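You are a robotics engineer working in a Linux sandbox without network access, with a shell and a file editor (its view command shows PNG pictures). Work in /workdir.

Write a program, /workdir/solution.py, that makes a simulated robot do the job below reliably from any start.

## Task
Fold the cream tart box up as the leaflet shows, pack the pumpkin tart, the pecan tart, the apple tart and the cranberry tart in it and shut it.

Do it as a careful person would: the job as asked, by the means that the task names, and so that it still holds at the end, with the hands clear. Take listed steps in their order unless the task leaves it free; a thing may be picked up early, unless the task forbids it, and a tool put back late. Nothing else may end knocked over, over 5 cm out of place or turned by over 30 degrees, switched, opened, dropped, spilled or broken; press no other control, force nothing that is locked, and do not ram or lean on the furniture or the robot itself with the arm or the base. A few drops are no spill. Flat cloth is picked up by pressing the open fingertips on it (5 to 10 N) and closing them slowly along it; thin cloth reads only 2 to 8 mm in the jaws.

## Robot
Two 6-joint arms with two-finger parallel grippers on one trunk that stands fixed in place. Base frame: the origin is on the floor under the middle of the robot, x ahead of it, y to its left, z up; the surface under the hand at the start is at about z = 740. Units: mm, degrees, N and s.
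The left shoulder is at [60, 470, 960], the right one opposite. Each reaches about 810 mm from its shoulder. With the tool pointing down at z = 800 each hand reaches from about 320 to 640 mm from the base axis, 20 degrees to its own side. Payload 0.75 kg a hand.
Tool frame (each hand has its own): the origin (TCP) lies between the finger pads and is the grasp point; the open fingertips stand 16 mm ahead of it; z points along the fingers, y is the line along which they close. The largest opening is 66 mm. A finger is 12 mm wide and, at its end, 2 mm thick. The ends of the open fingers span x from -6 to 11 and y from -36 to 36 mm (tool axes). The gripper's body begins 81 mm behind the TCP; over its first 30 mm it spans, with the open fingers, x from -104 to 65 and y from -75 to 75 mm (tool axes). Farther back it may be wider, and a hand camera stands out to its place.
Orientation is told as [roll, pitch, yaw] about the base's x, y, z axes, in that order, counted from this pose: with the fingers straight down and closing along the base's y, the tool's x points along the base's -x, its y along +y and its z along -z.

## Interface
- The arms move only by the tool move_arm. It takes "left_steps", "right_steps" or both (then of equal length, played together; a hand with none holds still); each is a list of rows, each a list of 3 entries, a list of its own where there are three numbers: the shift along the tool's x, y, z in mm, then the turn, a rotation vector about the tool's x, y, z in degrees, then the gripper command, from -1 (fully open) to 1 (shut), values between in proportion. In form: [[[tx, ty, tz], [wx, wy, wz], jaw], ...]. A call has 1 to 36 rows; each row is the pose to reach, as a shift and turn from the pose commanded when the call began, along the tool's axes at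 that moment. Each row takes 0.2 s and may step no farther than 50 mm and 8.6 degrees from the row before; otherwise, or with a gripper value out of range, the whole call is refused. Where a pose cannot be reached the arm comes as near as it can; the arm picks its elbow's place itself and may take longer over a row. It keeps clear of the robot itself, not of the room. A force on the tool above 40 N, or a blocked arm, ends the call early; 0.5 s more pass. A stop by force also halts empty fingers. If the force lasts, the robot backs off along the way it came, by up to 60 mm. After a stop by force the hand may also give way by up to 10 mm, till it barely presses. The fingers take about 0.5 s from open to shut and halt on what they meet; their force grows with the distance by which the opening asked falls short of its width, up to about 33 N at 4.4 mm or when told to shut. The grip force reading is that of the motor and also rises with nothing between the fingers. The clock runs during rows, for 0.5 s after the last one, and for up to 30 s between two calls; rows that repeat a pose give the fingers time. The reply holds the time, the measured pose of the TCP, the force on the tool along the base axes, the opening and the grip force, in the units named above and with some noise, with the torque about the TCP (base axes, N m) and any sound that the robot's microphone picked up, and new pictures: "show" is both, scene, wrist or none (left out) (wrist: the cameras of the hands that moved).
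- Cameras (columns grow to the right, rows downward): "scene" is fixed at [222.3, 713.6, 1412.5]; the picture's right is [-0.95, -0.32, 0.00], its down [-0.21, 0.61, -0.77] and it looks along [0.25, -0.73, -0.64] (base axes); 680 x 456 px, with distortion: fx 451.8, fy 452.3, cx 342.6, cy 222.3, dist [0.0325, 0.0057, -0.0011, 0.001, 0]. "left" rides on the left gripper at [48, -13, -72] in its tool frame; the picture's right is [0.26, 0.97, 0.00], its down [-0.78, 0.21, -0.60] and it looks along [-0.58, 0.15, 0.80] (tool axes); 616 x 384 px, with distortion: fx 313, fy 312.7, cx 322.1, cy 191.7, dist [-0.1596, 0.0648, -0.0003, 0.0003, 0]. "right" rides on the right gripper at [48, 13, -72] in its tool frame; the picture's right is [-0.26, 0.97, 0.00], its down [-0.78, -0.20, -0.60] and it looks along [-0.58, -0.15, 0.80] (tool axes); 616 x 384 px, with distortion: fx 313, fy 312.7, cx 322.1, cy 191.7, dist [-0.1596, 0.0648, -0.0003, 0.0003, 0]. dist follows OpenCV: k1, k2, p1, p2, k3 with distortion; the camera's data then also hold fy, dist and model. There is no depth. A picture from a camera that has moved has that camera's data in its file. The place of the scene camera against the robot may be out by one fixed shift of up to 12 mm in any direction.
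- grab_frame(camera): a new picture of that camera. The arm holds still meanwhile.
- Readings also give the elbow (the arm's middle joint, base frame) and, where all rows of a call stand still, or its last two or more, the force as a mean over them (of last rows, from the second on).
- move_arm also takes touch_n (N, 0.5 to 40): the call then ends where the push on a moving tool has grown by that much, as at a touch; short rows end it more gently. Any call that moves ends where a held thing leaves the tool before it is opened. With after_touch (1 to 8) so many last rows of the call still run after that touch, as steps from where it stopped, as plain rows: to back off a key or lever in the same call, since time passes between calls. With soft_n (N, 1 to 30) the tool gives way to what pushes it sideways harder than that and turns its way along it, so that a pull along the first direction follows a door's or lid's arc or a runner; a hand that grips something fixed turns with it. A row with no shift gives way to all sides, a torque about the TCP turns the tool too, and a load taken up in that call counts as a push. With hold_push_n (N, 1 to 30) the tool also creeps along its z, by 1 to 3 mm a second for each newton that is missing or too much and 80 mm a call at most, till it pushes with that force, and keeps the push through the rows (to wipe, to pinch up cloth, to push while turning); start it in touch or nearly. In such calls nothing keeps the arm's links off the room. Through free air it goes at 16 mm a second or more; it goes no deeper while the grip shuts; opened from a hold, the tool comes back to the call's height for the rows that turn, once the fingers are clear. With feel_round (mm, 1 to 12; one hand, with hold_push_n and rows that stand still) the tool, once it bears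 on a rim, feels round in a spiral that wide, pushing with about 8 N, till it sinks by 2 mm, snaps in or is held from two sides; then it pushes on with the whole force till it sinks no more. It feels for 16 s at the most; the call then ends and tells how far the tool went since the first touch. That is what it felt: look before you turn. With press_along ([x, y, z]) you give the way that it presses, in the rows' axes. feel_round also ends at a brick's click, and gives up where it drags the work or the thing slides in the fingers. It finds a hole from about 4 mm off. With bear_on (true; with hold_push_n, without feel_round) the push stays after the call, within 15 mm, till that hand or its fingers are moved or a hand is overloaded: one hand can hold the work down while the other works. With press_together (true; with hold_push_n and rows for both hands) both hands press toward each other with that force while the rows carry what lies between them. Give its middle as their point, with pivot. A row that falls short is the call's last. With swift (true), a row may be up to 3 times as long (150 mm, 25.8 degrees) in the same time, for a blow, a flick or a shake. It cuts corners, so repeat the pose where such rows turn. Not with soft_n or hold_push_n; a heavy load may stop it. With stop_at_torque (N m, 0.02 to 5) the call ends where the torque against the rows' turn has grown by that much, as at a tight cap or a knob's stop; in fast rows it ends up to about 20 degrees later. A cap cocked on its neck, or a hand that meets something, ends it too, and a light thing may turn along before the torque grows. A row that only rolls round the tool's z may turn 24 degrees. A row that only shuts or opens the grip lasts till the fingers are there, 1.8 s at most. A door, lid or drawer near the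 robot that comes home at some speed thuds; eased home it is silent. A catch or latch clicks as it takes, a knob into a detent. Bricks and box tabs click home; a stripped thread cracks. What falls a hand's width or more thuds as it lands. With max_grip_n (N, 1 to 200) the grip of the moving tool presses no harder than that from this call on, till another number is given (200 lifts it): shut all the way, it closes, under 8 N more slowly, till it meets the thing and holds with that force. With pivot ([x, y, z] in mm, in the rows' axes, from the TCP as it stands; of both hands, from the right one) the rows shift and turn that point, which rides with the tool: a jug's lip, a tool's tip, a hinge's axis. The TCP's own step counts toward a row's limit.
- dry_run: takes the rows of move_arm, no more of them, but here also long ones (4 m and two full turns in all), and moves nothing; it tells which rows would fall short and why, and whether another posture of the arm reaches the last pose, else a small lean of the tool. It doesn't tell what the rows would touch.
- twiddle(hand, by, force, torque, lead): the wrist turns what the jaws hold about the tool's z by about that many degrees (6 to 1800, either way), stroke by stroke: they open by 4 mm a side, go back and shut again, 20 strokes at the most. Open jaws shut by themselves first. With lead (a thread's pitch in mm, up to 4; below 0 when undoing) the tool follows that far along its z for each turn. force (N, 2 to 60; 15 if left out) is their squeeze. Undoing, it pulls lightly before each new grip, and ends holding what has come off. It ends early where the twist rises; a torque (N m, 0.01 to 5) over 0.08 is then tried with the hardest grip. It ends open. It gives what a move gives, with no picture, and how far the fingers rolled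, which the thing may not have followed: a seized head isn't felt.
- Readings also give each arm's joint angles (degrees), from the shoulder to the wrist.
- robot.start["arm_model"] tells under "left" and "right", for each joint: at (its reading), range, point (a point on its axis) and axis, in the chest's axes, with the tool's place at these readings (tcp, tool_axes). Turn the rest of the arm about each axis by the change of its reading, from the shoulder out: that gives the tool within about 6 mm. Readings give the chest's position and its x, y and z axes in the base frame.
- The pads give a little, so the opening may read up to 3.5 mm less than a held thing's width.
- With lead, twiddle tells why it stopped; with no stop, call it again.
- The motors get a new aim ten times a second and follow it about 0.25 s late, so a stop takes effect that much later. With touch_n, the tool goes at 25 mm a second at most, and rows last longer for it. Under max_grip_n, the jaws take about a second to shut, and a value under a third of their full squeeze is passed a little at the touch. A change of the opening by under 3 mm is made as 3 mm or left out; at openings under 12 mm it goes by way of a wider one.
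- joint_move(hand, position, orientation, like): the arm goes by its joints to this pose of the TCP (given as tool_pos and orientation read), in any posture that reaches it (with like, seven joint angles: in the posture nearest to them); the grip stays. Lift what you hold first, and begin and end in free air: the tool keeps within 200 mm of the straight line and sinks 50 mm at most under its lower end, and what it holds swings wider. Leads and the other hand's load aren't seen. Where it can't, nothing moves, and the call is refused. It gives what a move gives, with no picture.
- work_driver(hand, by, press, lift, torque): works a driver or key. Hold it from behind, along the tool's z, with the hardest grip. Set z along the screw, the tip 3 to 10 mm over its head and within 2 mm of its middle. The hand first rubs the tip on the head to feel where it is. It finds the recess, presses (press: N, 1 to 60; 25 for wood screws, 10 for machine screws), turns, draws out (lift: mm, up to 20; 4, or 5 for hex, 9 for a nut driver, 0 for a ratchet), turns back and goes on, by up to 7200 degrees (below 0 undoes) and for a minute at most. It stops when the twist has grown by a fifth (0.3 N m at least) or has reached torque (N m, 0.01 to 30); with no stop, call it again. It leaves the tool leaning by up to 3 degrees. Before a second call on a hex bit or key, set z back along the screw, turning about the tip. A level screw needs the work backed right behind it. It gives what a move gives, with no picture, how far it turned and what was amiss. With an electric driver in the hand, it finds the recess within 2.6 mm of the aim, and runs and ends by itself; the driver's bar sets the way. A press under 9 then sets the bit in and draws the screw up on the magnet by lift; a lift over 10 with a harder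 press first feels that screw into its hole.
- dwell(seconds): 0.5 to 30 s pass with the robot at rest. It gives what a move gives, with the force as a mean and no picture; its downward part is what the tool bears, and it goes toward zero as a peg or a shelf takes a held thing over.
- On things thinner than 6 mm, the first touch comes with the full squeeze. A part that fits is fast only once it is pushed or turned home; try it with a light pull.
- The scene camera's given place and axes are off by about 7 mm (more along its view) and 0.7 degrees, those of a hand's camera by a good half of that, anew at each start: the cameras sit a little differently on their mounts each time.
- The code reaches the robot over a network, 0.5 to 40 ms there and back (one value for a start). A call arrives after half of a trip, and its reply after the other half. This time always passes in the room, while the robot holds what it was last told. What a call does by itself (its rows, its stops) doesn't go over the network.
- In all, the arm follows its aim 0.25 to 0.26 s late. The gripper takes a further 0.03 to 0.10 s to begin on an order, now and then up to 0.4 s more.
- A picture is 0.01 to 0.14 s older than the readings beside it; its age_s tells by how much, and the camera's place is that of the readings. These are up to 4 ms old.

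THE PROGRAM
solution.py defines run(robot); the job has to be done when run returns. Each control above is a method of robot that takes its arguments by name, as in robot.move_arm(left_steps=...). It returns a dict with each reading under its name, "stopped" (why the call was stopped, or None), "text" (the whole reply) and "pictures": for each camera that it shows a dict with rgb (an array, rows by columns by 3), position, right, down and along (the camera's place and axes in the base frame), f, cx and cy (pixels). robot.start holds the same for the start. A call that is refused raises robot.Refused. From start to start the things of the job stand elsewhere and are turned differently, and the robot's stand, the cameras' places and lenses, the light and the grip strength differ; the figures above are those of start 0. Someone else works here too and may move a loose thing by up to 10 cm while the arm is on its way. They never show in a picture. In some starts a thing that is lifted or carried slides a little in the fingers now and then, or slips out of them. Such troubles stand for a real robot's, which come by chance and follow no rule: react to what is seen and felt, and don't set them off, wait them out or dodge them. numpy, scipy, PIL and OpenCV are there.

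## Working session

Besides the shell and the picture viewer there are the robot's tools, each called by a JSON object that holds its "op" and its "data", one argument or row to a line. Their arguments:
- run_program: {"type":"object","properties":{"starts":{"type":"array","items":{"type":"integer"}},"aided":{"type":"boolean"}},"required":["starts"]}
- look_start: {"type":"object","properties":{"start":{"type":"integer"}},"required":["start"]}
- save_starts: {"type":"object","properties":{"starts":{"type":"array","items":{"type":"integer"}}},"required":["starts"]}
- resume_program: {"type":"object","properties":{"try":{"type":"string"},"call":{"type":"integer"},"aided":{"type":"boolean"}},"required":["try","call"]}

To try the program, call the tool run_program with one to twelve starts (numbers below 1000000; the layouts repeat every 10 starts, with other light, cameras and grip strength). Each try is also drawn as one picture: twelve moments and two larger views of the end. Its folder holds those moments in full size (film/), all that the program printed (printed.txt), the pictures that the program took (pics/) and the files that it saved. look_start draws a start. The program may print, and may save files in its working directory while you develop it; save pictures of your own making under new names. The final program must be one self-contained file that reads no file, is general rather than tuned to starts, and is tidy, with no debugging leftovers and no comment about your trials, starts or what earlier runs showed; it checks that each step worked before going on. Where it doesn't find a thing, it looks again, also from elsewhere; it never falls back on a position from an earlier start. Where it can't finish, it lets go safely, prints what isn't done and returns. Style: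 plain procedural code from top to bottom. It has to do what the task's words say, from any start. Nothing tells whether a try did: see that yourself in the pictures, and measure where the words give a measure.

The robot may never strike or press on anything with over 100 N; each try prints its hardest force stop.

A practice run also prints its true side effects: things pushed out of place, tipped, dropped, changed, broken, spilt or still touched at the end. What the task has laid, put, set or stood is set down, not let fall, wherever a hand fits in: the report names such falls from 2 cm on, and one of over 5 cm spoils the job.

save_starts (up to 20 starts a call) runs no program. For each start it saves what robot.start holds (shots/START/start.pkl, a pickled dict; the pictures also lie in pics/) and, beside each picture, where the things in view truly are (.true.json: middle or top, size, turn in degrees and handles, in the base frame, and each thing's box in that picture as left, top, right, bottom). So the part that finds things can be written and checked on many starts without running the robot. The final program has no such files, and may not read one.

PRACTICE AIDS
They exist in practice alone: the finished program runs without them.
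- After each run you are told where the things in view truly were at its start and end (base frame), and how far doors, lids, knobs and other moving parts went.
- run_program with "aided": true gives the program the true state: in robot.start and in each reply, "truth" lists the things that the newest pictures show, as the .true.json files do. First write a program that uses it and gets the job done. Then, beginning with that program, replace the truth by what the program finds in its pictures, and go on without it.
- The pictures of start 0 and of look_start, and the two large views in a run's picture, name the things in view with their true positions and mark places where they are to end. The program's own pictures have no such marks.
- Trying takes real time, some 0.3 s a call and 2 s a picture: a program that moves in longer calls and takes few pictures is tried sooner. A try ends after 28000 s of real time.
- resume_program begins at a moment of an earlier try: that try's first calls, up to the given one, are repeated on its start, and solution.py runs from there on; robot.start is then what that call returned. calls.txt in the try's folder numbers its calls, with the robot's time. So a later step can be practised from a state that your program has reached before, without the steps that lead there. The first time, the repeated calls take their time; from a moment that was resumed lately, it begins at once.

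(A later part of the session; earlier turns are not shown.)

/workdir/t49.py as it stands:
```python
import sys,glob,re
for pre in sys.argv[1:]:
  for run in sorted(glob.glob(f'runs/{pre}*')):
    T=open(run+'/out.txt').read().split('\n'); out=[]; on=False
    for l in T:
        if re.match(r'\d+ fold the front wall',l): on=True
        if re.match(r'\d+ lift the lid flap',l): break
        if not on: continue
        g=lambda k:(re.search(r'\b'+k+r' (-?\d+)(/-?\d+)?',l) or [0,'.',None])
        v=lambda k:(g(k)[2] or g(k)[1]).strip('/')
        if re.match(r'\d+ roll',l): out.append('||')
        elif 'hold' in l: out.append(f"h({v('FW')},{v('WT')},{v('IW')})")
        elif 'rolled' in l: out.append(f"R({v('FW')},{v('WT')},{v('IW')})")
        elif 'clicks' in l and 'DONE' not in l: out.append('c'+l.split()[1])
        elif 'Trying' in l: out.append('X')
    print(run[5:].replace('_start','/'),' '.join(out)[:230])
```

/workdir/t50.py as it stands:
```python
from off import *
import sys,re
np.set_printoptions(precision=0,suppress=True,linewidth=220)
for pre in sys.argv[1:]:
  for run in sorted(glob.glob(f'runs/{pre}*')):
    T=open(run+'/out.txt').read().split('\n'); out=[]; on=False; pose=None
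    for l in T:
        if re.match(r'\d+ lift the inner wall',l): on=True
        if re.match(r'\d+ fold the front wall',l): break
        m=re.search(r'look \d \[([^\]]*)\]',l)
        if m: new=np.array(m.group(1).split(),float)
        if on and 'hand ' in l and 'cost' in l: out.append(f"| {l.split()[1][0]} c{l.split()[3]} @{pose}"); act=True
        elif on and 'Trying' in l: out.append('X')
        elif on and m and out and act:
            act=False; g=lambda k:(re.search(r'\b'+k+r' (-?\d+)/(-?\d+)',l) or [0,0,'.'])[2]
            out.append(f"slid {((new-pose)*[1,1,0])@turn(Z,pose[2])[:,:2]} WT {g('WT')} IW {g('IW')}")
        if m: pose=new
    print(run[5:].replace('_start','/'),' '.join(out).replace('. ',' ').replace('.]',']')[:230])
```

```bash
cd /workdir && cat src/j_steps.py src/z_run.py && sed -n 150,404p src/a_arm.py
```

```text
# ---------------------------------------------------------------- the leaflet's steps

def edge_height(name):
    R, t = folded(job.angles)[name]
    return (t + R @ (PANELS[name].hinge + free_edge(name) * PANELS[name].outward))[2] - CARD


def list_steps():
    steps = []

    def make(words, name, plan, act, done, after, top=None, follows=False, needs=()):
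        """after gives, for each hinge that the step may change, its lowest, its usual and its highest angle.

        A step that follows is done without moving the box; needs are steps that are made up for first if they do not hold.
        """
        step = SimpleNamespace(words=words, name=name, plan=plan, act=act, done=done, after=after, top=top, follows=follows,
                               needs=needs, tried=[])
        expect(step, {**steps[-1].before, **{hinge: a[1] for hinge, a in steps[-1].after.items()}} if steps else job.angles)
        return step

    def lifting(name, after):
        return make(f'lift the {name}', name, plan_pick, pick, lambda: edge_height(name) > 5, after)

    def folding(name, plan, act, least, after, top=None, needs=()):
        return make(f'fold the {name}', name, plan, act, lambda: job.angles[name] >= least, after, top, needs=needs)

    def shutness():
        return job.angles['back wall'] + job.angles['lid']

    for side in SIDES:
        steps.append(lifting(side, {side: (0, 18, 45)}))
        steps.append(folding(side, plan_side, fold_side, 85, {**dict.fromkeys(family(side), (-55, -38, 10)), side: (0, 93, 120)}, 163))
    for ear in FRONT_EARS + BACK_EARS:
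        steps.append(folding(ear, plan_ear, fold_ear, 82 + 2 * (ear in BACK_EARS), {ear: (-55, 89, 120), PANELS[ear].parent: (60, 83, 105)}, 156))
    # a side that leans out lifts its ear into the way of the wall top
    for side in SIDES:
        steps.append(make(f'stand the {side} upright', side, plan_side, stand_side, lambda side=side: job.angles[side] > 85, {side: (70, 90, 100)}, 100))
    upright = steps[-2:]
    steps.append(lifting('inner wall', {'front wall': (0, 0, 18), 'wall top': (0, 8, 20), 'inner wall': (0, 4, 40)}))
    steps.append(make('fold the front wall', 'front wall', plan_raise, raise_front,
                      lambda: job.angles['front wall'] > 15 and job.angles['wall top'] + job.angles['inner wall'] > 55,
                      {'front wall': (0, 30, 80), 'wall top': (0, 56, 90), 'inner wall': (0, 20, 130),
                       **dict.fromkeys(SIDES, (72, 87, 96)), **dict.fromkeys(FRONT_EARS, (70, 85, 98))}))
    steps.append(make('roll the inner wall in and lock it', 'inner wall', plan_roll, roll_front, lambda: bool(job.locked),
                      {'front wall': (20, 90, 96), 'wall top': (0, 86, 90), 'inner wall': (20, 93, 185), **dict.fromkeys(SIDES, (75, 90, 96)),
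                       **dict.fromkeys(FRONT_EARS, (80, 90, 100)), **dict.fromkeys(BACK_EARS, (70, 89, 100))}, needs=upright))
    steps.append(lifting('lid flap', {'lid flap': (0, 19, 45)}))
    lid = {'back wall': (0, 42, 66), 'lid': (-6, 14, 36), 'lid flap': (-30, 15, 36)}
    needs = [folding(ear, plan_ear, fold_ear, 84, {ear: (50, 90, 120)}, 125) for ear in BACK_EARS]
    steps.append(folding('back wall', plan_lift, lift_lid, 20, {**lid, **dict.fromkeys(BACK_EARS, (70, 89, 100))}, needs=needs))
    for wing in WINGS:
        steps.append(folding(wing, plan_wing, clamp_fold, 90, {**lid, 'lid flap': (-40, 0, 30), wing: (0, 93, 120)}, 168))
    steps.append(folding('lid flap', plan_flap, clamp_fold, 58, {**lid, 'back wall': (0, 17, 60), 'lid flap': (-30, 75, 100)}, 138))
    for k, kind in enumerate(FILLINGS):
        steps.append(make(f'pack the {kind} tart', kind, plan_put, pack, functools.partial(is_packed, kind), {}, follows=k > 0))
    lid = {'back wall': (0, 22, 66), 'lid': (-6, 18, 60), 'lid flap': (-30, 68, 100)}
    needs = [folding(wing, plan_wing, clamp_fold, 87, {**lid, wing: (30, 93, 120)}, 168) for wing in WINGS]
    needs.append(make('set the lid and its flap right', 'lid flap', plan_flap, clamp_fold,
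                      lambda: job.angles['lid flap'] > 50 and job.angles['lid'] < 26, lid, 138))
    steps.append(make('shut the lid', 'lid', plan_shut, shut, lambda: shutness() > 168,
                      {'back wall': (10, 88, 93), 'lid': (10, 92, 98), 'lid flap': (60, 86, 100), **dict.fromkeys(WINGS, (50, 92, 110))},
                      follows=True, needs=needs))
    steps.append(make('press the lid home', 'lid', plan_press, press, lambda: shutness() > max(179 - 3 * len(pressing.tried), 173),
                      {'back wall': (80, 88, 93), 'lid': (75, 92, 98)}, follows=True))
    pressing = steps[-1]
    return steps


def retreat():
    """Open the fingers and take both hands up and away."""
    for hand in sorted(HANDS, key=lambda hand: hand == job.holder):
        try:
            move(hand, [(None, None, None, NO_FORCE)], newtons=13)
            if arm[hand].width < 25 and opening(hand) > 0.8:
                grip(hand, min(opening(hand) + 15, OPEN), rest=1, max_grip_n=200)
            shift(hand, 6 * Z)
            if air(hand, joints(hand), other=False) < 25:
                lift_off(hand, 120, back=25)
        except (Trouble, job.robot.Refused) as trouble:
            print(f'Backing off: {trouble}.')
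    job.holder = None


def check(step, finished):
    """Look at what a step has done."""
    ranges = {hinge: (low, high) for hinge, (low, _, high) in step.after.items()}
    before, usual = dict(job.angles), {**job.angles, **{hinge: a[1] for hinge, a in step.after.items()}}
    try:
        job.angles = usual if finished else before
        look(ranges, wide=not finished)
    except Trouble:
        job.angles = before if finished else usual
        look(ranges, wide=True)
    if step.act is pack:
        look_for_tarts([step.name] if finished else list(FILLINGS))
    if step.act is roll_front and job.clicks >= TABS and job.angles['front wall'] > 83:
        job.locked = FRONT + SIDES + FRONT_EARS
        job.angles.update({hinge: usual[hinge] for hinge in job.locked})


def attempt(steps):
    """Try the first of these steps once and look at what has come of it."""
    step, finished = steps[0], False
    job.tried = step.tried
    try:
        if not step.follows or step.words not in job.suited:
            make_room(steps)
        if step.act is pack:
            pack(step.name)
        else:
            chosen = choose(step.plan(job.angles, step.name, step.top))
            step.tried.append((chosen.hand, chosen.way[1][1]))
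            step.act(chosen)
        let_go()
        finished = True
    except (Trouble, job.robot.Refused) as trouble:
        print(f'Trying to {step.words}: {trouble}.')
        retreat()
    check(step, finished)
    if step.top and finished and job.angles[step.name] > 50:
        step.top = min(step.top + 1.2 * (step.after[step.name][1] - job.angles[step.name]), 170)


def carry_out(steps):
    """Do the first of these steps, and again if the pictures show that it has not held."""
    step, job.doubted = steps[0], np.zeros(3)
    for _ in range(6):
        if step.done():
            return
        for k, need in enumerate(step.needs):
            if not need.done():
                attempt(step.needs[k:] + steps)
        attempt(steps)
    if not step.done():
        raise Trouble(f'could not {step.words}')


# ---------------------------------------------------------------- the job

def begin(robot):
    vars(job).update(robot=robot, reply=robot.start, clicks=0, looks=0, holder=None, locked=(),
                     pose=None, angles=dict.fromkeys(PANELS, 0.0), room=[PLATFORM], fixed=[PLATFORM], edge=(X, 0),
                     suited=[], packed=[], tarts={}, cache={})
    for hand in HANDS:
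        arm[hand] = SimpleNamespace(offset=np.zeros(6), shift=np.zeros(3), mount=np.zeros(6), width=OPEN)
        take_up(hand)
    job.first_views = {camera: make_view(camera, picture) for camera, picture in robot.start['pictures'].items()}


def run(robot):
    begin(robot)
    steps = list_steps()
    try:
        survey([job.first_views['scene']])
        look_for_tarts(list(FILLINGS))
        allot_slots()
        while steps:
            carry_out(steps)
            steps.pop(0)
    except (Trouble, robot.Refused) as trouble:
        print(f'Giving up: {trouble}. Not done: ' + '; '.join(step.words for step in steps) + '.')
        retreat()
    else:
        print('The box is folded, packed and shut.')
    for hand in HANDS:
        try:
            park(hand)
        except (Trouble, robot.Refused) as trouble:
            print(f'The {hand} arm stays where it is: {trouble}.')

def measured(hand):
    return tool_pose(hand, joints(hand))


def joint_torque(hand, q, loads):
    """Torques (N m) from forces given as (point, force, number of joints that bear it)."""
    axes, elbow, wrist, _ = chain(hand, q)
    pivots = (SHOULDER[hand], SHOULDER[hand], elbow, wrist, wrist, wrist)
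    return sum(np.einsum('ij,ij->i', axes, np.cross(point - np.array(pivots), force)) * (np.arange(6) < n)
               for point, force, n in loads) / 1000


def weight_torque(hand, q):
    _, elbow, wrist, R = chain(hand, q)
    return joint_torque(hand, q, [(0.35 * SHOULDER[hand] + 0.65 * elbow, -7.85 * Z, 2),
                                  ((elbow + wrist) / 2, -7.36 * Z, 3), (wrist + R @ [-8, 0, 80], -7.85 * Z, 6)])


def push_torque(hand, q, force):
    p, R = forward(hand, q)
    return joint_torque(hand, q, [(p + 16 * R[:, 2], force, 6)])


COMPLIANCE = np.array([0.65, 0.125, 0.14, 0.4, 0.3, 0.5])
SAG, SAG_AT_REST = np.array([0, 0.137, 0.11, 1.0, 0.4, 0]), np.array([0, 0.18, 0, 0, 0, 0])
DRAG, DRAG_BY_LOAD = np.array([0.12, 0.17, 0, 0.15, 0.25, 0.2]), np.array([0, 0.092, 0.13, 0, 0, 0])


def motor_pose(hand, q, slide, force=NO_FORCE):
    """The pose to ask for so that the soft joints come to q, sliding this way and pushing so hard."""
    weight, push = weight_torque(hand, q), push_torque(hand, q, force)
    friction = DRAG + DRAG_BY_LOAD * np.abs(weight - push)
    lead = COMPLIANCE * push - SAG * weight - SAG_AT_REST + friction * slide
    return forward(hand, q - arm[hand].offset + lead)


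def take_up(hand):
    """Go on from where the arm really is."""
    a = arm[hand]
    a.q, a.slide, a.force = joints(hand), np.zeros(6), NO_FORCE
    a.p, a.R = measured(hand)
    a.sent = motor_pose(hand, a.q, a.slide)


def keep(reply):
    job.reply = reply
    job.clicks += sum(line.count('click') for line in reply['text'].lower().split('\n') if 'heard' in line)
    return reply


def wait(seconds):
    keep(job.robot.dwell(seconds=seconds))


def opening(hand):
    return job.reply[hand + '_opening']


def move(hand, way, step=25.0, degrees=6.0, rest=0, newtons=4.0, gliding=False, **options):
    """Move through waypoints (place, axes, opening, force); what is left out or None stays as it is."""
    a, rows = arm[hand], []
    last = (a.p, a.R, a.width, a.force)
    for point in way:
        point = [old if new is None else np.asarray(new, float) for new, old in zip((*point, None, None, None), last)]
        twist = spin_of(last[1].T @ point[1])
        count = max(1, int(np.ceil(max(np.linalg.norm(point[0] - last[0]) / step, np.linalg.norm(twist) / degrees,
                                       np.linalg.norm(point[3] - last[3]) / newtons) - 1e-6)))
        for t in np.arange(1, count + 1) / count:
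            p, _, width, force = (old + t * (new - old) for new, old in zip(point, last))
            rows.append((p, last[1] @ spin(twist * t), float(width), force))
        last = point
    rows += rows[-1:] * rest
    states, q, slide = [], a.q, a.slide
    wound = q + COMPLIANCE * push_torque(hand, q, a.force)
    for p, R, width, force in rows:
        before, (q, room) = q, nearest_joints(hand, p, R, q)
        if (room < -3 and abs(q[4]) > 12) or np.abs(q - before).max() > 60:
            raise Trouble(f'the {hand} arm does not reach')
        push = push_torque(hand, q, force)
        slide = np.clip(slide + (q + COMPLIANCE * push - wound) / 0.12, -1, 1)
        slide = np.where((np.abs(push) > 1.5) & (force[2] < -10) & (not gliding), np.sign(push), slide)
        wound = q + COMPLIANCE * push
        states.append(dict(p=p, R=R, width=width, force=force, q=q, slide=slide, sent=motor_pose(hand, q, slide, force)))
    play(hand, states, **options)


def play(hand, states, **options):
    """Send the motors through these states, with rows in between where a step would be too long."""
    a = arm[hand]
    while states:
        (p0, R0), rows = a.sent, []
        while len(rows) < min(36, len(states)):
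            (p, R), state = states[len(rows) - 1]['sent'] if rows else a.sent, states[len(rows)]
            by, twist = state['sent'][0] - p, spin_of(R.T @ state['sent'][1])
            if np.linalg.norm(by) > 45 or np.linalg.norm(twist) > 8:
                states.insert(len(rows), {**state, 'sent': (p + by / 2, R @ spin(twist / 2))})
            else:
                rows.append([((p + by - p0) @ R0).tolist(), spin_of(R0.T @ state['sent'][1]).tolist(),
                             float(np.clip(1 - 2 * state['width'] / OPEN, -1, 1))])
        reply, done = keep(job.robot.move_arm(**{hand + '_steps': rows}, **options)), len(rows)
        vars(a).update(states[done - 1])
        if reply['stopped'] or 'out of reach' in reply['text']:
            held = dict(vars(arm[OTHER[hand]]))
            for each in HANDS if reply['stopped'] else [hand]:
                take_up(each)
            if 'held thing left' not in (reply['stopped'] or ''):
                raise Trouble(f'the {hand} arm was stopped: {reply["stopped"]}')
            if held['force'].any():
                play(OTHER[hand], [held])
            done = int(re.search(r'row (\d+)', reply['stopped']).group(1))
        states = states[done:]


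def grip(hand, width, rest=0, **options):
    move(hand, [(None, None, width)], rest=rest, **options)


def shift(hand, by, **options):
    move(hand, [(arm[hand].p + by,)], **options)


def swing(hand, q):
    """Go to these joint angles by one joint move."""
    a = arm[hand]
    slide = np.sign(q - joints(hand))
    p, R = motor_pose(hand, q, slide)
    reply = keep(job.robot.joint_move(
        hand=hand, position=p.tolist(), like=np.insert(q - a.offset, 2, 0).tolist(),
        orientation=Rotation.from_matrix(R @ DOWN).as_euler('xyz', degrees=True).tolist()))
    if reply['stopped'] or np.abs(joints(hand) - q).max() > 6:
        for each in HANDS if reply['stopped'] else [hand]:
            take_up(each)
        raise Trouble(f'the {hand} arm did not get there: {reply["stopped"]}')
    a.sent, a.q, a.slide, a.force = (p, R), q, slide, NO_FORCE
    a.p, a.R = tool_pose(hand, q)


# ---------------------------------------------------------------- the hand's shape and free air

HAND_BLOCKS = (((-20, -76, -97), (20, 76, -71)), ((-32, -36, -200), (32, 36, -95)),
               ((-112, -22, -135), (-20, 22, -88)), ((20, -35, -100), (65, 35, -68)))
HAND_BALLS = np.array([(0, y, -84, 24) for y in (-58, -29, 0, 29, 58)] + [(0, 0, z, 43) for z in (-118, -158, -198)]
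                      + [(-48, 0, -112, 32), (-88, 0, -112, 32), (44, -14, -84, 27), (44, 14, -84, 27)], float)
FINGER_BALLS = np.array([(2, 2, 9, 8), (2, 5, -6, 12), (1, 8, -26, 17), (0, 10, -52, 19)], float)


def crust(low, high):
    grid = [np.linspace(a, b, int(np.ceil((b - a) / 22)) + 1) for a, b in zip(low, high)]
    points = np.stack(np.meshgrid(*grid), -1).reshape(-1, 3)
    return points[((points == low) | (points == high)).sum(1) >= 2]


HAND_POINTS = np.vstack([crust(*b) for b in HAND_BLOCKS])


def finger_points(width, side=0):
    """Points on the edges of one finger (side 1 or -1) or of both (0)."""
    if not side:
        return np.vstack([finger_points(width, 1), finger_points(width, -1)])
    depth = np.array([0, 1, 2, 3, 4, 5.5, 7, 8.5, 10, 12, 14, 16, 18, 20, 23, 25, 28, 31, 34, 37, 40, 45, 50, 60, 72, 85])
    taper = np.minimum(depth, 45)
    return np.vstack([np.column_stack([x, side * (width / 2 + y), 16 - depth])
                      for x in (-3 - 0.31 * taper, 8 + 0.22 * taper) for y in (0 * taper, 2 + 0.38 * taper)])


def fingertip(width, side):
    return np.array([2.5, side * width / 2, 16])


def hand_balls(p, R, width):
    """Middles and radii of balls that fill the hand."""
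    finger = FINGER_BALLS + [0, width / 2, 0, 0]
    balls = np.vstack([HAND_BALLS, finger, finger * [1, -1, 1, 1]])
    return p[..., None, :] + balls[:, :3] @ np.swapaxes(R, -1, -2), balls[:, 3]


def arm_balls(hand, q, width):
    _, elbow, wrist, R = chain(hand, q)
    middles, radii = hand_balls(wrist + R[..., 2] * HAND, R, width)
    forearm = np.stack([wrist + t * (elbow - wrist) for t in (0.2, 0.4, 0.6, 0.8, 1)], -2)
    return np.concatenate([middles, forearm], -2) + arm[hand].shift, np.r_[radii, [42] * 5]


def ball_gap(balls, others):
    """Least gap between each set of balls and one other set."""
    (a, ra), (b, rb) = balls, others
    squared = (a ** 2).sum(-1)[..., None] + (b ** 2).sum(-1) - 2 * a @ b.T
    return (np.sqrt(np.maximum(squared, 0)) - ra[:, None] - rb).min((-1, -2))


def air(hand, q, other=True):
    """Gap between the arm at these joint angles and everything else."""
    middles, radii = balls = arm_balls(hand, q, arm[hand].width)
    gap = (np.minimum(distance(middles, job.room + box_blocks()), middles[..., 2] - TABLE) - radii).min(-1)
    if other:
        gap = np.minimum(gap, ball_gap(balls, arm_balls(OTHER[hand], joints(OTHER[hand]), arm[OTHER[hand]].width)))
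    return gap


def between(q0, q1, count=21):
    return np.linspace(q0, q1, count, axis=-2)


def route(hand, goal):
    """Joint angles to go through so that the arm gets to the goal through free air, or None."""
    start = joints(hand)
    need = min(30, air(hand, start) - 2, air(hand, goal) - 2)
    if air(hand, goal) < 5:
        return None
    if air(hand, between(start, goal)).min() >= need:
        return [goal]
    random = np.random.default_rng(0)
    for spread in (0.5, 1, 2):
        noise = random.normal(size=(150, 6)) * [15, 12, 15, 30, 25, 30] * spread - [0, 8, 0, 0, 0, 0]
        for first, second in ((0.5, 0.5), (0, 1)):
            stops = [np.clip(start + t * (goal - start) + noise, JOINT_LOW + 8, JOINT_HIGH - 8) for t in (first, second)]
            legs = [between(a, b, 13) for a, b in zip([start] + stops, stops + [goal])]
            fine = air(hand, np.concatenate(legs, -2)).min(-1) >= need
            fine &= np.all([(np.abs(q[:, 4]) > 15) & (q[:, 2] > 25) for q in stops], 0)
            if fine.any():
                k = np.where(fine, np.abs(noise).sum(1), np.inf).argmin()
                return [q[k] for q in stops[:1 + (first != second)]] + [goal]
    return None


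def parked(hand):
    s = -MIRROR[hand]
    return inverse(hand, np.array([330, s * 340, 1020.0]), tool_axes([0.3, -0.2 * s, -1], [0.5 * s, 1, 0]))[0][0]


def travel(hand, goal):
    """Go to these joint angles through free air; the other arm gives way unless it holds the box."""
    other = OTHER[hand]
    stops = route(hand, goal)
    if job.holder != other and (stops is None or len(stops) > 2):
        for q in route(other, parked(other)) or []:
            fly(other, q)
        stops = route(hand, goal)
    if stops is None:
        raise Trouble(f'no free way for the {hand} arm')
    for q in stops:
        fly(hand, q)


def fly(hand, q):
    """A joint move, in two parts where the tool would swing wide or low."""
    path = between(joints(hand), q)
    p = forward(hand, path)[0]
    if np.linalg.norm(p - np.linspace(p[0], p[-1], len(p)), axis=1).max() > 150 or p[:, 2].min() < p[[0, -1], 2].min() - 35:
        middle = path[7:14]
        fly(hand, middle[np.abs(middle[:, 4]).clip(0, 30).argmax()])
        fly(hand, q)
    else:
        swing(hand, q)
```

```bash
cd /workdir && for s in 60 81; do echo "== $s"; awk '/^9 /,0' runs/091_start$s/out.txt | grep -v "^   hand\|^  >" | cut -c1-170; done
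```

```text
== 60
9 stand the right side upright n 373 t 623
   look 2 [399.9 126.7 -18.3] err [-0.5  1.2 -0.2] RS 91/92 n 400
10 lift the inner wall n 400 t 666
   look 3 [401.3 150.  -16. ] err [ 0.9 -1.6  0. ] FW 0/-0 WT 8/3 IW 4/11 n 430
11 fold the front wall n 430 t 716
      hold [ 0.1  0.8 -0.3] WT 112 IW 22 n 445
   look 2 [401.2 151.1 -15.9] err [ 0.8 -0.5  0.2] FW 25/24 WT 66/65 IW 12/14 n 457
12 roll the inner wall in and lock it n 457 t 768
   carry [401.2 151.1 -15.9] [380. -50.   6.] n 457
   look 2 [381.  -49.6   6.6] err [-0.3 -1.2 -0.3]  n 475
      rolled [0.2 1.2 0.5] FW 89 WT 98 IW 62 n 495
      clicks 2 n 507
   look 4 [382.8 -47.5   6.2] err [ 1.5  1.  -0.8] FW 89/90 WT 85/80 IW 94/99 LFE 85/90! RFE 97/90! n 527
13 lift the lid flap n 527 t 888
   look 4 [385.6 -60.1   6.3] err [0.3 1.3 0.3] LF 20/20 LFE 90/90 RFE 90/90 n 560
14 fold the back wall n 560 t 941
      hold [ 0.4 -2.1 -0.2] BW 90 L 31 n 575
   look 3 [385.5 -66.3   6.6] err [ 0.2  0.1 -0.4] BW 40/40 L 12/13 RBE 88/94! n 595
15 fold the left lid wing n 595 t 996
      hold [ 0.5 -0.3  0.3] WT 93 IW 86 LF -36 LLW 158 RBE 94 n 610
   look 2 [383.3 -63.7   4.3] err [2.  0.7 0.3] LF -1/2 LLW 94/93 RBE 92/94 n 625
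16 fold the right lid wing n 625 t 1045
   carry [383.3 -63.7   4.3] [400. -50.  18.] n 625
   look 4 [403.1 -51.6  18.4] err [ 0.8 -1.2  0.5]  n 649
      hold [ 1.9  0.3 -0. ] WT 93 IW 86 L 6 LF -39 RLW 157 n 664
   look 2 [410.1 -52.7  22.9] err [ 0.8  0.7 -0.1] LF -3/0 RLW 94/93 n 679
17 fold the lid flap n 679 t 1126
   carry [410.1 -52.7  22.9] [380. -50.  -6.] n 679
   look 4 [379.9 -49.4  -6.2] err [ 0.6  0.  -0.1]  n 704
      hold [-1.  -1.4  0.2] WT 94 IW 85 LF 137 n 718
   look 2 [379.2 -50.3  -6.1] err [-0.1  0.1 -0.1] BW 24/24 LF 66/67 n 731
18 pack the pumpkin tart n 731 t 1204
   look 4 [379.7 -50.4  -6.1] err [ 0.4  0.  -0. ]  n 760
   tarts pumpkin [ 28.5 -29. ] err [7.9 1.8 0. ] n 767
19 pack the pecan tart n 767 t 1266
   look 2 [379.6 -50.1  -6.1] err [ 0.3  0.4 -0.1]  n 786
   tarts pecan [-31.5 -29.9] err [8.1 1.5 0. ] n 792
20 pack the apple tart n 792 t 1309
   look 4 [379.7 -50.1  -6.1] err [ 0.4  0.3 -0.1]  n 820
   tarts apple [30.1 30.5] err [7.9 0.1 0. ] n 827
21 pack the cranberry tart n 827 t 1363
   look 2 [380.  -50.5  -6. ] err [ 0.7 -0.1  0. ]  n 848
   tarts cranberry [-33.   33.5] err [7.7 1.2 0. ] n 854
22 shut the lid n 854 t 1403
      hold [-2.8 -1.7  0.1] WT 95 IW 84 BW 85 L 25 n 867
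      held up [ 0.  0. -0.] False
      held up [-2. -1.  1.] False
      held up [-5. -4.  2.] False
      held up [-4. -2.  1.] False
      held up [-3. -3. -2.] False
      held up [-3. -3.  0.] False
      held up [-3. -2.  1.] False
      FAKE JAM
Trying to shut the lid: the lid jams.
   look 5 [378.8 -50.4  -6.1] err [ 0.5  1.1 -0. ] BW 42/45 L 10/24! LF 91/67! LLW 83/93! RLW 62/93! n 903
Trying to fold the left lid wing: the box is not where it was.
   look 4 [380.3 -51.6  -6.1] err [ 2.  -0.2 -0. ] BW 45/45 L 23/24 LF 67/67 LLW 94/93 RLW 62/93! n 930
   carry [380.3 -51.6  -6.1] [380.  75.  -6.] n 930
   look 4 [380.4  75.4  -6.5] err [ 1.  -0.2 -0.4] RLW 62/93! n 956
Trying to fold the right lid wing: the fingers missed the card.
   look 4 [380.4  76.   -6.4] err [ 1.   0.4 -0.4] BW 39/38 RLW 90/90 n 992
      hold [-1.8 -1.6  0.5] WT 95 IW 85 BW 78 L 35 n 1005
      held up [-0. -1.  1.] False
      held up [-2. -1.  1.] False
      held up [-3. -3.  0.] False
      held up [-4. -2. -0.] False
      held up [-4. -3. -2.] False
      held up [-4. -2. -1.] False
      held up [-4. -2. -0.] False
      hold [-0.8 -3.6  0.5] WT 94 IW 85 BW 89 L 94 LF 86 n 1029
   look 4 [380.2  73.8  -6.5] err [-0.2  0.2 -0.4] BW 90/88 L 93/94 LF 71/86! LLW 83/93! n 1051
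23 press the lid home n 1051 t 1754
      hold [1.7 0.2 0.6] WT 94 IW 85 LF 85 LLW 93 n 1060
   look 3 [380.1  74.   -6.7] err [-0.3  0.4 -0.6] LF 72/85! LBE 86/90 LLW 83/93! n 1075
DONE clicks 2
calls 1076 robot s 1807.8 real s 3232 cpu 333 17:50:21
== 81
9 stand the right side upright n 395 t 632
   carry [440.4  77.   -5.5] [380.  25. -18.] n 395
   look 2 [381.5  21.4 -18.1] err [ 0.9  0.6 -0.2]  n 415
   look 2 [380.5  21.2 -19.1] err [ 0.8  0.3 -0.2] RS 92/92 n 439
10 lift the inner wall n 439 t 700
   look 2 [385.3  29.8 -19.6] err [ 0.5 -0.1  0.2] WT 7/0 RFE 82/82 n 466
11 fold the front wall n 466 t 746
      hold [-0.8  0.3 -0.1] FW 9 WT 113 IW 16 n 481
   look 2 [385.6  30.4 -19.7] err [0.8 0.6 0.2] FW 33/32 WT 65/65 IW 10/10 RS 88/88 n 495
12 roll the inner wall in and lock it n 495 t 801
      rolled [5.4 4.1 2.9] FW 89 WT 98 IW 61 RFE 90 n 514
      clicks 2 n 526
   look 2 [390.7  34.  -16.9] err [ 1.8  1.3 -0. ] FW 90/90 WT 96/81! IW 83/98! LFE 85/90! RS 91/91 RFE 90/90 n 539
13 lift the lid flap n 539 t 865
   look 2 [388.2  21.8 -16.7] err [1.5 2.  0.2] WT 86/81 IW 93/98 LF 22/22 LFE 90/90 n 566
14 fold the back wall n 566 t 910
      hold [-1.  -2.6 -0.8] BW 90 n 582
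   look 4 [387.1  19.8 -17.1] err [1.5 1.  0.7] BW 41/41 L 13/13 n 601
15 fold the left lid wing n 601 t 969
      hold [-0.6 -1.8  0.4] L 6 LLW 154 n 617
   look 2 [386.8  20.4 -16.5] err [2.2 1.6 0.4] L 10/11 LF -2/-3 LLW 91/91 n 633
16 fold the right lid wing n 633 t 1026
   carry [386.8  20.4 -16.5] [380. -75.   6.] n 633
   look 2 [380.9 -75.8   6. ] err [ 2.7  0.3 -0.2]  n 652
      hold [-0.4 -1.5  0.4] L 6 LF -35 RLW 158 n 667
   look 2 [386.9 -79.7  10.4] err [1.7 0.5 0.2] RLW 93/93 n 682
17 fold the lid flap n 682 t 1114
   carry [386.9 -79.7  10.4] [380. -50.  -6.] n 682
   look 2 [379.9 -50.4  -5.9] err [ 2.3  0.7 -0. ]  n 701
      hold [-1.4 -1.5  0.1] LF 137 n 715
   look 2 [379.7 -52.1  -5.8] err [ 3.1 -0.1  0.1] BW 24/23 LF 73/68! n 730
18 pack the pumpkin tart n 730 t 1191
   look 4 [379.3 -51.7  -5.8] err [2.7 0.4 0. ] LF 70/68 n 757
   tarts pumpkin [ 29.7 -26.4] err [-1.8 -3.   0. ] n 763
19 pack the pecan tart n 763 t 1253
   look 2 [378.9 -51.7  -5.8] err [2.3 0.4 0.1]  n 782
   tarts pecan [-30.9 -28.8] err [-0.7 -5.3  0. ] n 788
20 pack the apple tart n 788 t 1294
   look 2 [379.7 -51.1  -5.7] err [2.1 1.  0.1]  n 807
   tarts apple [27.1 30.4] err [-1.2 -4.6  0. ] n 813
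21 pack the cranberry tart n 813 t 1330
   look 2 [379.5 -51.9  -5.7] err [2.9 0.2 0.1]  n 833
   tarts cranberry [-32.4  34.1] err [-0.3 -3.7  0. ] n 840
22 shut the lid n 840 t 1372
      hold [-2.3 -2.1  0.2] WT 95 IW 84 BW 85 L 25 n 853
      held up [ 0.  1. -0.] False
      held up [-1. -1.  0.] False
      held up [-5. -4.  1.] False
      held up [-3. -2.  1.] False
      held up [-3. -2. -1.] False
      held up [-3. -2. -1.] False
      held up [-3. -1. -0.] False
      FAKE JAM
Trying to shut the lid: the lid jams.
   look 5 [377.9 -52.   -5.8] err [2.3 1.1 0.1] BW 43/45 L 11/24! LF 87/68! LLW 80/91! RLW 110/93! n 890
Trying to fold the left lid wing: the fingers missed the card.
   look 4 [376.7 -52.8  -4.7] err [2.2 1.3 0.1] BW 20/19 L 35/33 LF 69/80! LLW 89/91 RLW 104/93! n 926
   carry [376.7 -52.8  -4.7] [380.  25.  -6.] n 926
   look 4 [379.4  25.8  -6.3] err [1.7 0.9 0.5] LF 69/80! RLW 96/93 n 952
      hold [-1.8 -0.4  1. ] WT 95 IW 84 L 17 LF 131 n 967
   look 3 [377.6  26.5  -6.4] err [0.9 1.6 0.5] L 25/26 LF 79/80 RLW 93/93 n 985
      hold [ 1.4 -1.6 -0.1] WT 95 IW 84 L 57 n 997
      held up [-1.  1.  0.] False
      held up [-1. -1.  1.] False
      held up [-2. -0. -0.] False
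      held up [-2. -1. -1.] False
      held up [-3. -1. -3.] False
      held up [-3. -1. -2.] False
      held up [-3. -1. -2.] False
      hold [ 2.4 -3.6 -0.1] WT 95 IW 84 BW 90 L 92 LF 88 n 1021
   look 4 [379.5  23.   -6.4] err [1.8 0.1 0.5] BW 89/88 L 93/93 LF 67/87! LLW 81/91! n 1045
23 press the lid home n 1045 t 1741
      hold [-2.3  0.3 -0.5] WT 95 IW 84 LF 86 LLW 91 n 1054
   look 2 [379.6  22.8  -6.5] err [ 1.9 -0.1  0.4] LF 72/87! LLW 79/91! n 1065
DONE clicks 2
calls 1066 robot s 1789.2 real s 3163 cpu 300 17:52:37
```

```bash
cd /workdir && python t49.py 091 2>/dev/null | cut -c1-200; python t50.py 091 | cut -c1-200
```

```text
091/60 h(.,112,22) || R(89,98,62) c2
091/63 h(.,101,23) || R(89,98,61) c0 R(89,77,92) c2
091/81 h(9,113,16) || R(89,98,61) c2
091/82 h(.,76,62) || R(89,81,84) c0 R(89,63,102) c0 R(89,62,105) c0 R(89,62,104) c0 R(89,63,106) c0 R(89,63,106) c0 R(89,62,104) c0 R(89,62,106) c0 R(89,63,106) c0 R(89,62,104) c0 R(89,62,104) c0 R(89
091/84 h(35,20,21) h(29,33,21) h(84,56,70) || R(89,62,98) c0 R(89,55,109) X R(89,54,109) c0 R(89,55,110) c0 R(89,55,111) c0 R(89,54,109) c0 R(89,54,111) c0 R(89,55,109) c0 R(89,54,111) c0 R(89,55,111)
091/85 h(.,102,34) || R(89,92,69) c2
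091/86 
091/87 h(9,28,112) || X R(90,.,132) c0 R(90,48,120) c0 R(90,48,119) c0 R(90,49,123) c0 R(90,49,120) c0 R(90,48,120) c0 R(90,49,122) c0 R(90,48,119) c0 R(90,48,120) c0
091/88 h(.,80,40) || R(88,80,82) c0 R(89,68,101) c0 R(89,66,101) c0 R(89,66,103) c0 R(89,68,105) c0 R(89,65,102) c0 R(89,68,105) c0 R(89,67,103) c0 R(89,66,102) c0 R(89,66,103) c0 R(89,65,102) c0 R(89
091/89 h(.,97,34) || R(89,82,84) c0 R(90,80,99) c0
091/90 h(.,80,55) || R(3,25,68) c0 R(3,24,66) c0 R(3,24,66) c0 R(89,50,115) c0 R(89,55,111) c0 R(89,55,112) c0 R(89,55,111) c0 R(89,55,111) c0 R(89,55,111) c0 R(89,55,112) c0 X
091/93 h(35,29,7) h(31,45,7) h(11,73,9) || X R(57,21,100) c0 R(41,28,98) c0 R(60,6,58) c0 R(62,11,.) c0 R(54,15,.) c0 R(42,21,104) c0
091/60 | l c0.0 @[400 127 -18] slid [-6 23] WT 3 IW 11
091/63 | l c4.0 @[360  99 -19] slid [-0 14] WT 1 IW 13
091/81 | r c4.0 @[380  21 -19] slid [ 2 10] WT 0 IW .
091/82 | l c0.0 @[402 124 -18] slid [ 4 12] WT 0 IW 3 | l c0.0 @[409 134 -20] slid [ 1 10] WT 3 IW 31
091/84 | r c0.0 @[380 -25  42] slid [ 9 16] WT 5 IW 20
091/85 | l c4.0 @[360 150   6] slid [ 2 11] WT 0 IW  | l c4.0 @[361 161   5] slid [ 3 15] WT -0 IW 20
091/86 
091/87 | l c0.0 @[400 150  -6] slid [4 8] WT -0 IW  | l c0.0 @[405 158  -6] slid [ 3 11] WT 1 IW 31
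091/88 | l c0.0 @[341 151   6] slid [ 0 19] WT -0 IW 0 | l c0.0 @[338 170   6] slid [ 6 18] WT 0 IW 23
091/89 | l c0.0 @[401 126 -18] slid [ 3 17] WT 6 IW 21
091/90 | l c0.0 @[402 126 -18] slid [0 8] WT 2 IW 1 | l c0.0 @[405 134 -18] slid [ 5 14] WT 4 IW 30
091/93 | r c0.0 @[342   2  53] slid [ 7 20] WT 3 IW .
```

```bash
cd /workdir && cp -r src v/src_091 && cat src/i_place.py && cat ed.py && cat t49.py
```

```text
# ---------------------------------------------------------------- sliding the box to where the hands reach

PLACES = lattice(np.arange(300, 521, 20), np.arange(-100, 221, 25), np.arange(-30, 71, 12))


def suits(plan, poses):
    """How well each of these places of the box suits a step."""
    score = 2 * standing_room(plan.boxes, poses, job.room) - 20
    live = score > -18
    if live.any():
        score[live] = np.minimum(score[live], np.max([s[0].max((1, 2)) for s in rate(plan, poses[live], 3).values()], 0))
    return np.where(live, score, -99)


def standing_walls():
    return [name for name in SIDES + ('front wall',) * bool(job.locked) if 65 < job.angles[name] < 110]


def best_places(steps):
    """Places for the box, best first, that suit as many of the coming steps as can be done without moving it again."""
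    places = PLACES if standing_walls() else lattice(np.arange(300, 521, 10), np.arange(-100, 221, 15), job.pose[2:])
    worst, total = np.zeros((2, len(places)))
    for k, step in enumerate(steps):
        loss = (step.scores() if places is PLACES else suits(step.nominal(), places)) - step.scores().max()
        if k and np.minimum(worst, loss).max() < -4 and not step.follows:
            break
        worst, total = np.minimum(worst, loss), total + loss
    way = np.abs(places - job.pose) @ [1 / 100, 1 / 100, 1 / 20]
    return places[np.argsort(-(worst + total / 4 - way))[:12]]


def drag_path(goal):
    """Places that the box can slide through to the goal without touching anything, or None."""
    boxes = [shape(job.angles)]
    need = min(8, standing_room(boxes, job.pose[None], job.room)[0] - 0.5)
    detours = lattice((0, -40, 40, -80), (0, -40, 40, 80), (0, -15, 15))
    for detour in detours[np.argsort(np.abs(detours).sum(1))]:
        middle = (job.pose + goal) / 2 + detour
        path = np.vstack([np.linspace(job.pose, middle, 9)[:-1], np.linspace(middle, goal, 9)])
        if standing_room(boxes, path, job.room).min() >= need:
            return path
    return None


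def follow(choices, path):
    """The hand and the choice with which it goes farthest along the path, and the places that it gets through."""
    choices, found = task(choices).work, []
    for hand in HANDS:
        room, posture = reach_room(hand, choices, path, job.room)
        room = np.minimum.accumulate(np.where(posture == posture[0], np.minimum(room, [c.clear for c in choices]), -1))
        found += [((r > 3).sum(), r[r > 3].min(initial=ENOUGH) - c.cost, hand, c.way, k) for c, r, k in zip(choices, room.T, posture[0])]
    count, _, hand, way, posture = max(found, key=lambda f: f[:2])
    if count < 3:
        raise Trouble('no hand can move the box')
    get_ready(SimpleNamespace(hand=hand, way=way, posture=posture, help=None))
    return hand, way, np.vstack([job.pose, path[1:count]])


def drag(path):
    """Press the fingertips on the floor of the flat blank and slide it along the path."""
    box, choices = shape(job.angles), []
    for heading, lean in itertools.product(range(0, 360, 20), (0, 15, -15, 30, -30)):
        R = turn(Z, heading) @ turn(Y, lean) @ DOWN
        down = spot(standing(R, OPEN, 0, 2 * CARD * Z), R, OPEN, box)
        choices.append(option(abs(lean) / 6, [raised(down), down]))
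    hand, way, path = follow(choices, path)
    p, R, *_ = way[-1]
    go(hand, [(p + 15 * Z, R, OPEN, NO_FORCE)], step=30)
    go(hand, [(p + 2 * Z, R, OPEN, NO_FORCE), (p, R, OPEN, -22 * Z)], step=8, rest=1, newtons=7)
    pulls = 6 * unit(np.diff(path, axis=0) * [1, 1, 0] + 1e-6) - 22 * Z
    move(hand, [(*placed(way[-1:], pose)[0][:3], pull) for pose, pull in zip(path[1:], pulls)], step=10, gliding=True)
    job.pose = path[-1]
    lift_off(hand)


def carry(path):
    """Take a standing wall by its faces and draw the box along the path."""
    box, choices = shape(job.angles), []
    for name, offset, slant, flip in itertools.product(standing_walls(), (0, -35, 35), LEANS, FLIPS):
        panel, (Q, t) = PANELS[name], box.places[name]
        R, tip = Q @ tool_axes(turn(Z, slant) @ -panel.outward, flip * Z), panel.hinge + 32 * panel.outward + offset * panel.axis
        down = spot(t + Q @ tip - R @ fingertip(0, 0) + 3 * Y * (name == 'front wall'), R, 26, box, family(name))
        choices.append(option(abs(slant) / 6 + abs(offset) / 20, [raised(down), down]))
    hand, way, path = follow(choices, path)
    go(hand, way[-1:], step=14)
    grip(hand, 0, rest=1, max_grip_n=200)
    if not 1 < opening(hand) < 14:
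        raise Trouble('the fingers missed the wall')
    lifted = [(way[-1][0] + 2 * Z, way[-1][1], 0, NO_FORCE)]
    move(hand, [placed(lifted, pose)[0] for pose in path], step=12, degrees=3)
    inside = {kind: in_frame(job.pose, middle) for kind, middle in job.tarts.items() if is_packed(kind)}
    job.pose = path[-1]
    job.tarts.update({kind: on_table(middle) for kind, middle in inside.items()})
    furnish()
    shift(hand, -2 * Z, rest=1)
    grip(hand, 26, rest=1)
    lift_off(hand)


def expect(step, angles):
    """Lay a step out for a box that comes to it with these angles; both results are worked out when first asked for."""
    step.before = dict(angles)
    step.nominal = functools.cache(lambda: step.plan(step.before, step.name, step.top))
    step.scores = functools.cache(lambda: suits(step.nominal(), PLACES))


def make_room(steps):
    """Slide the box elsewhere if the first of these steps, with those that must follow it there, cannot well be done where it is."""
    group = steps[:1] + list(itertools.takewhile(lambda step: step.follows, steps[1:]))
    job.suited = [step.words for step in group]
    for tolerance in (6, 9, 12):
        for step in group:
            expect(step, job.angles)
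        if all(suits(step.nominal(), job.pose[None])[0] > step.scores().max() - tolerance for step in group):
            return
        path = next((path for path in map(drag_path, best_places(steps)) if path is not None), None)
        if path is None or np.abs(path[-1] - path[0]).max() < 4:
            return
        (carry if standing_walls() else drag)(path)
        look(wide=True)
def path(p): return p if '/' in p else '/workdir/src/'+p+('' if p.endswith('.py') else '.py')
def sub(p,*pairs):
    p=path(p); s=open(p).read()
    if isinstance(pairs[0],str): pairs=[pairs]
    for a,b in pairs:
        assert s.count(a)==1,(p,a,s.count(a)); s=s.replace(a,b)
    open(p,'w').write(s)
def cut(p,a,b,new):
    p=path(p); s=open(p).read(); i=s.index(a); j=s.index(b,i+1) if b else len(s); open(p,'w').write(s[:i]+new+s[j:])
import sys,glob,re
for pre in sys.argv[1:]:
  for run in sorted(glob.glob(f'runs/{pre}*')):
    T=open(run+'/out.txt').read().split('\n'); out=[]; on=False
    for l in T:
        if re.match(r'\d+ fold the front wall',l): on=True
        if re.match(r'\d+ lift the lid flap',l): break
        if not on: continue
        g=lambda k:(re.search(r'\b'+k+r' (-?\d+)(/-?\d+)?',l) or [0,'.',None])
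        v=lambda k:(g(k)[2] or g(k)[1]).strip('/')
        if re.match(r'\d+ roll',l): out.append('||')
        elif 'hold' in l: out.append(f"h({v('FW')},{v('WT')},{v('IW')})")
        elif 'rolled' in l: out.append(f"R({v('FW')},{v('WT')},{v('IW')})")
        elif 'clicks' in l and 'DONE' not in l: out.append('c'+l.split()[1])
        elif 'Trying' in l: out.append('X')
    print(run[5:].replace('_start','/'),' '.join(out)[:230])
```

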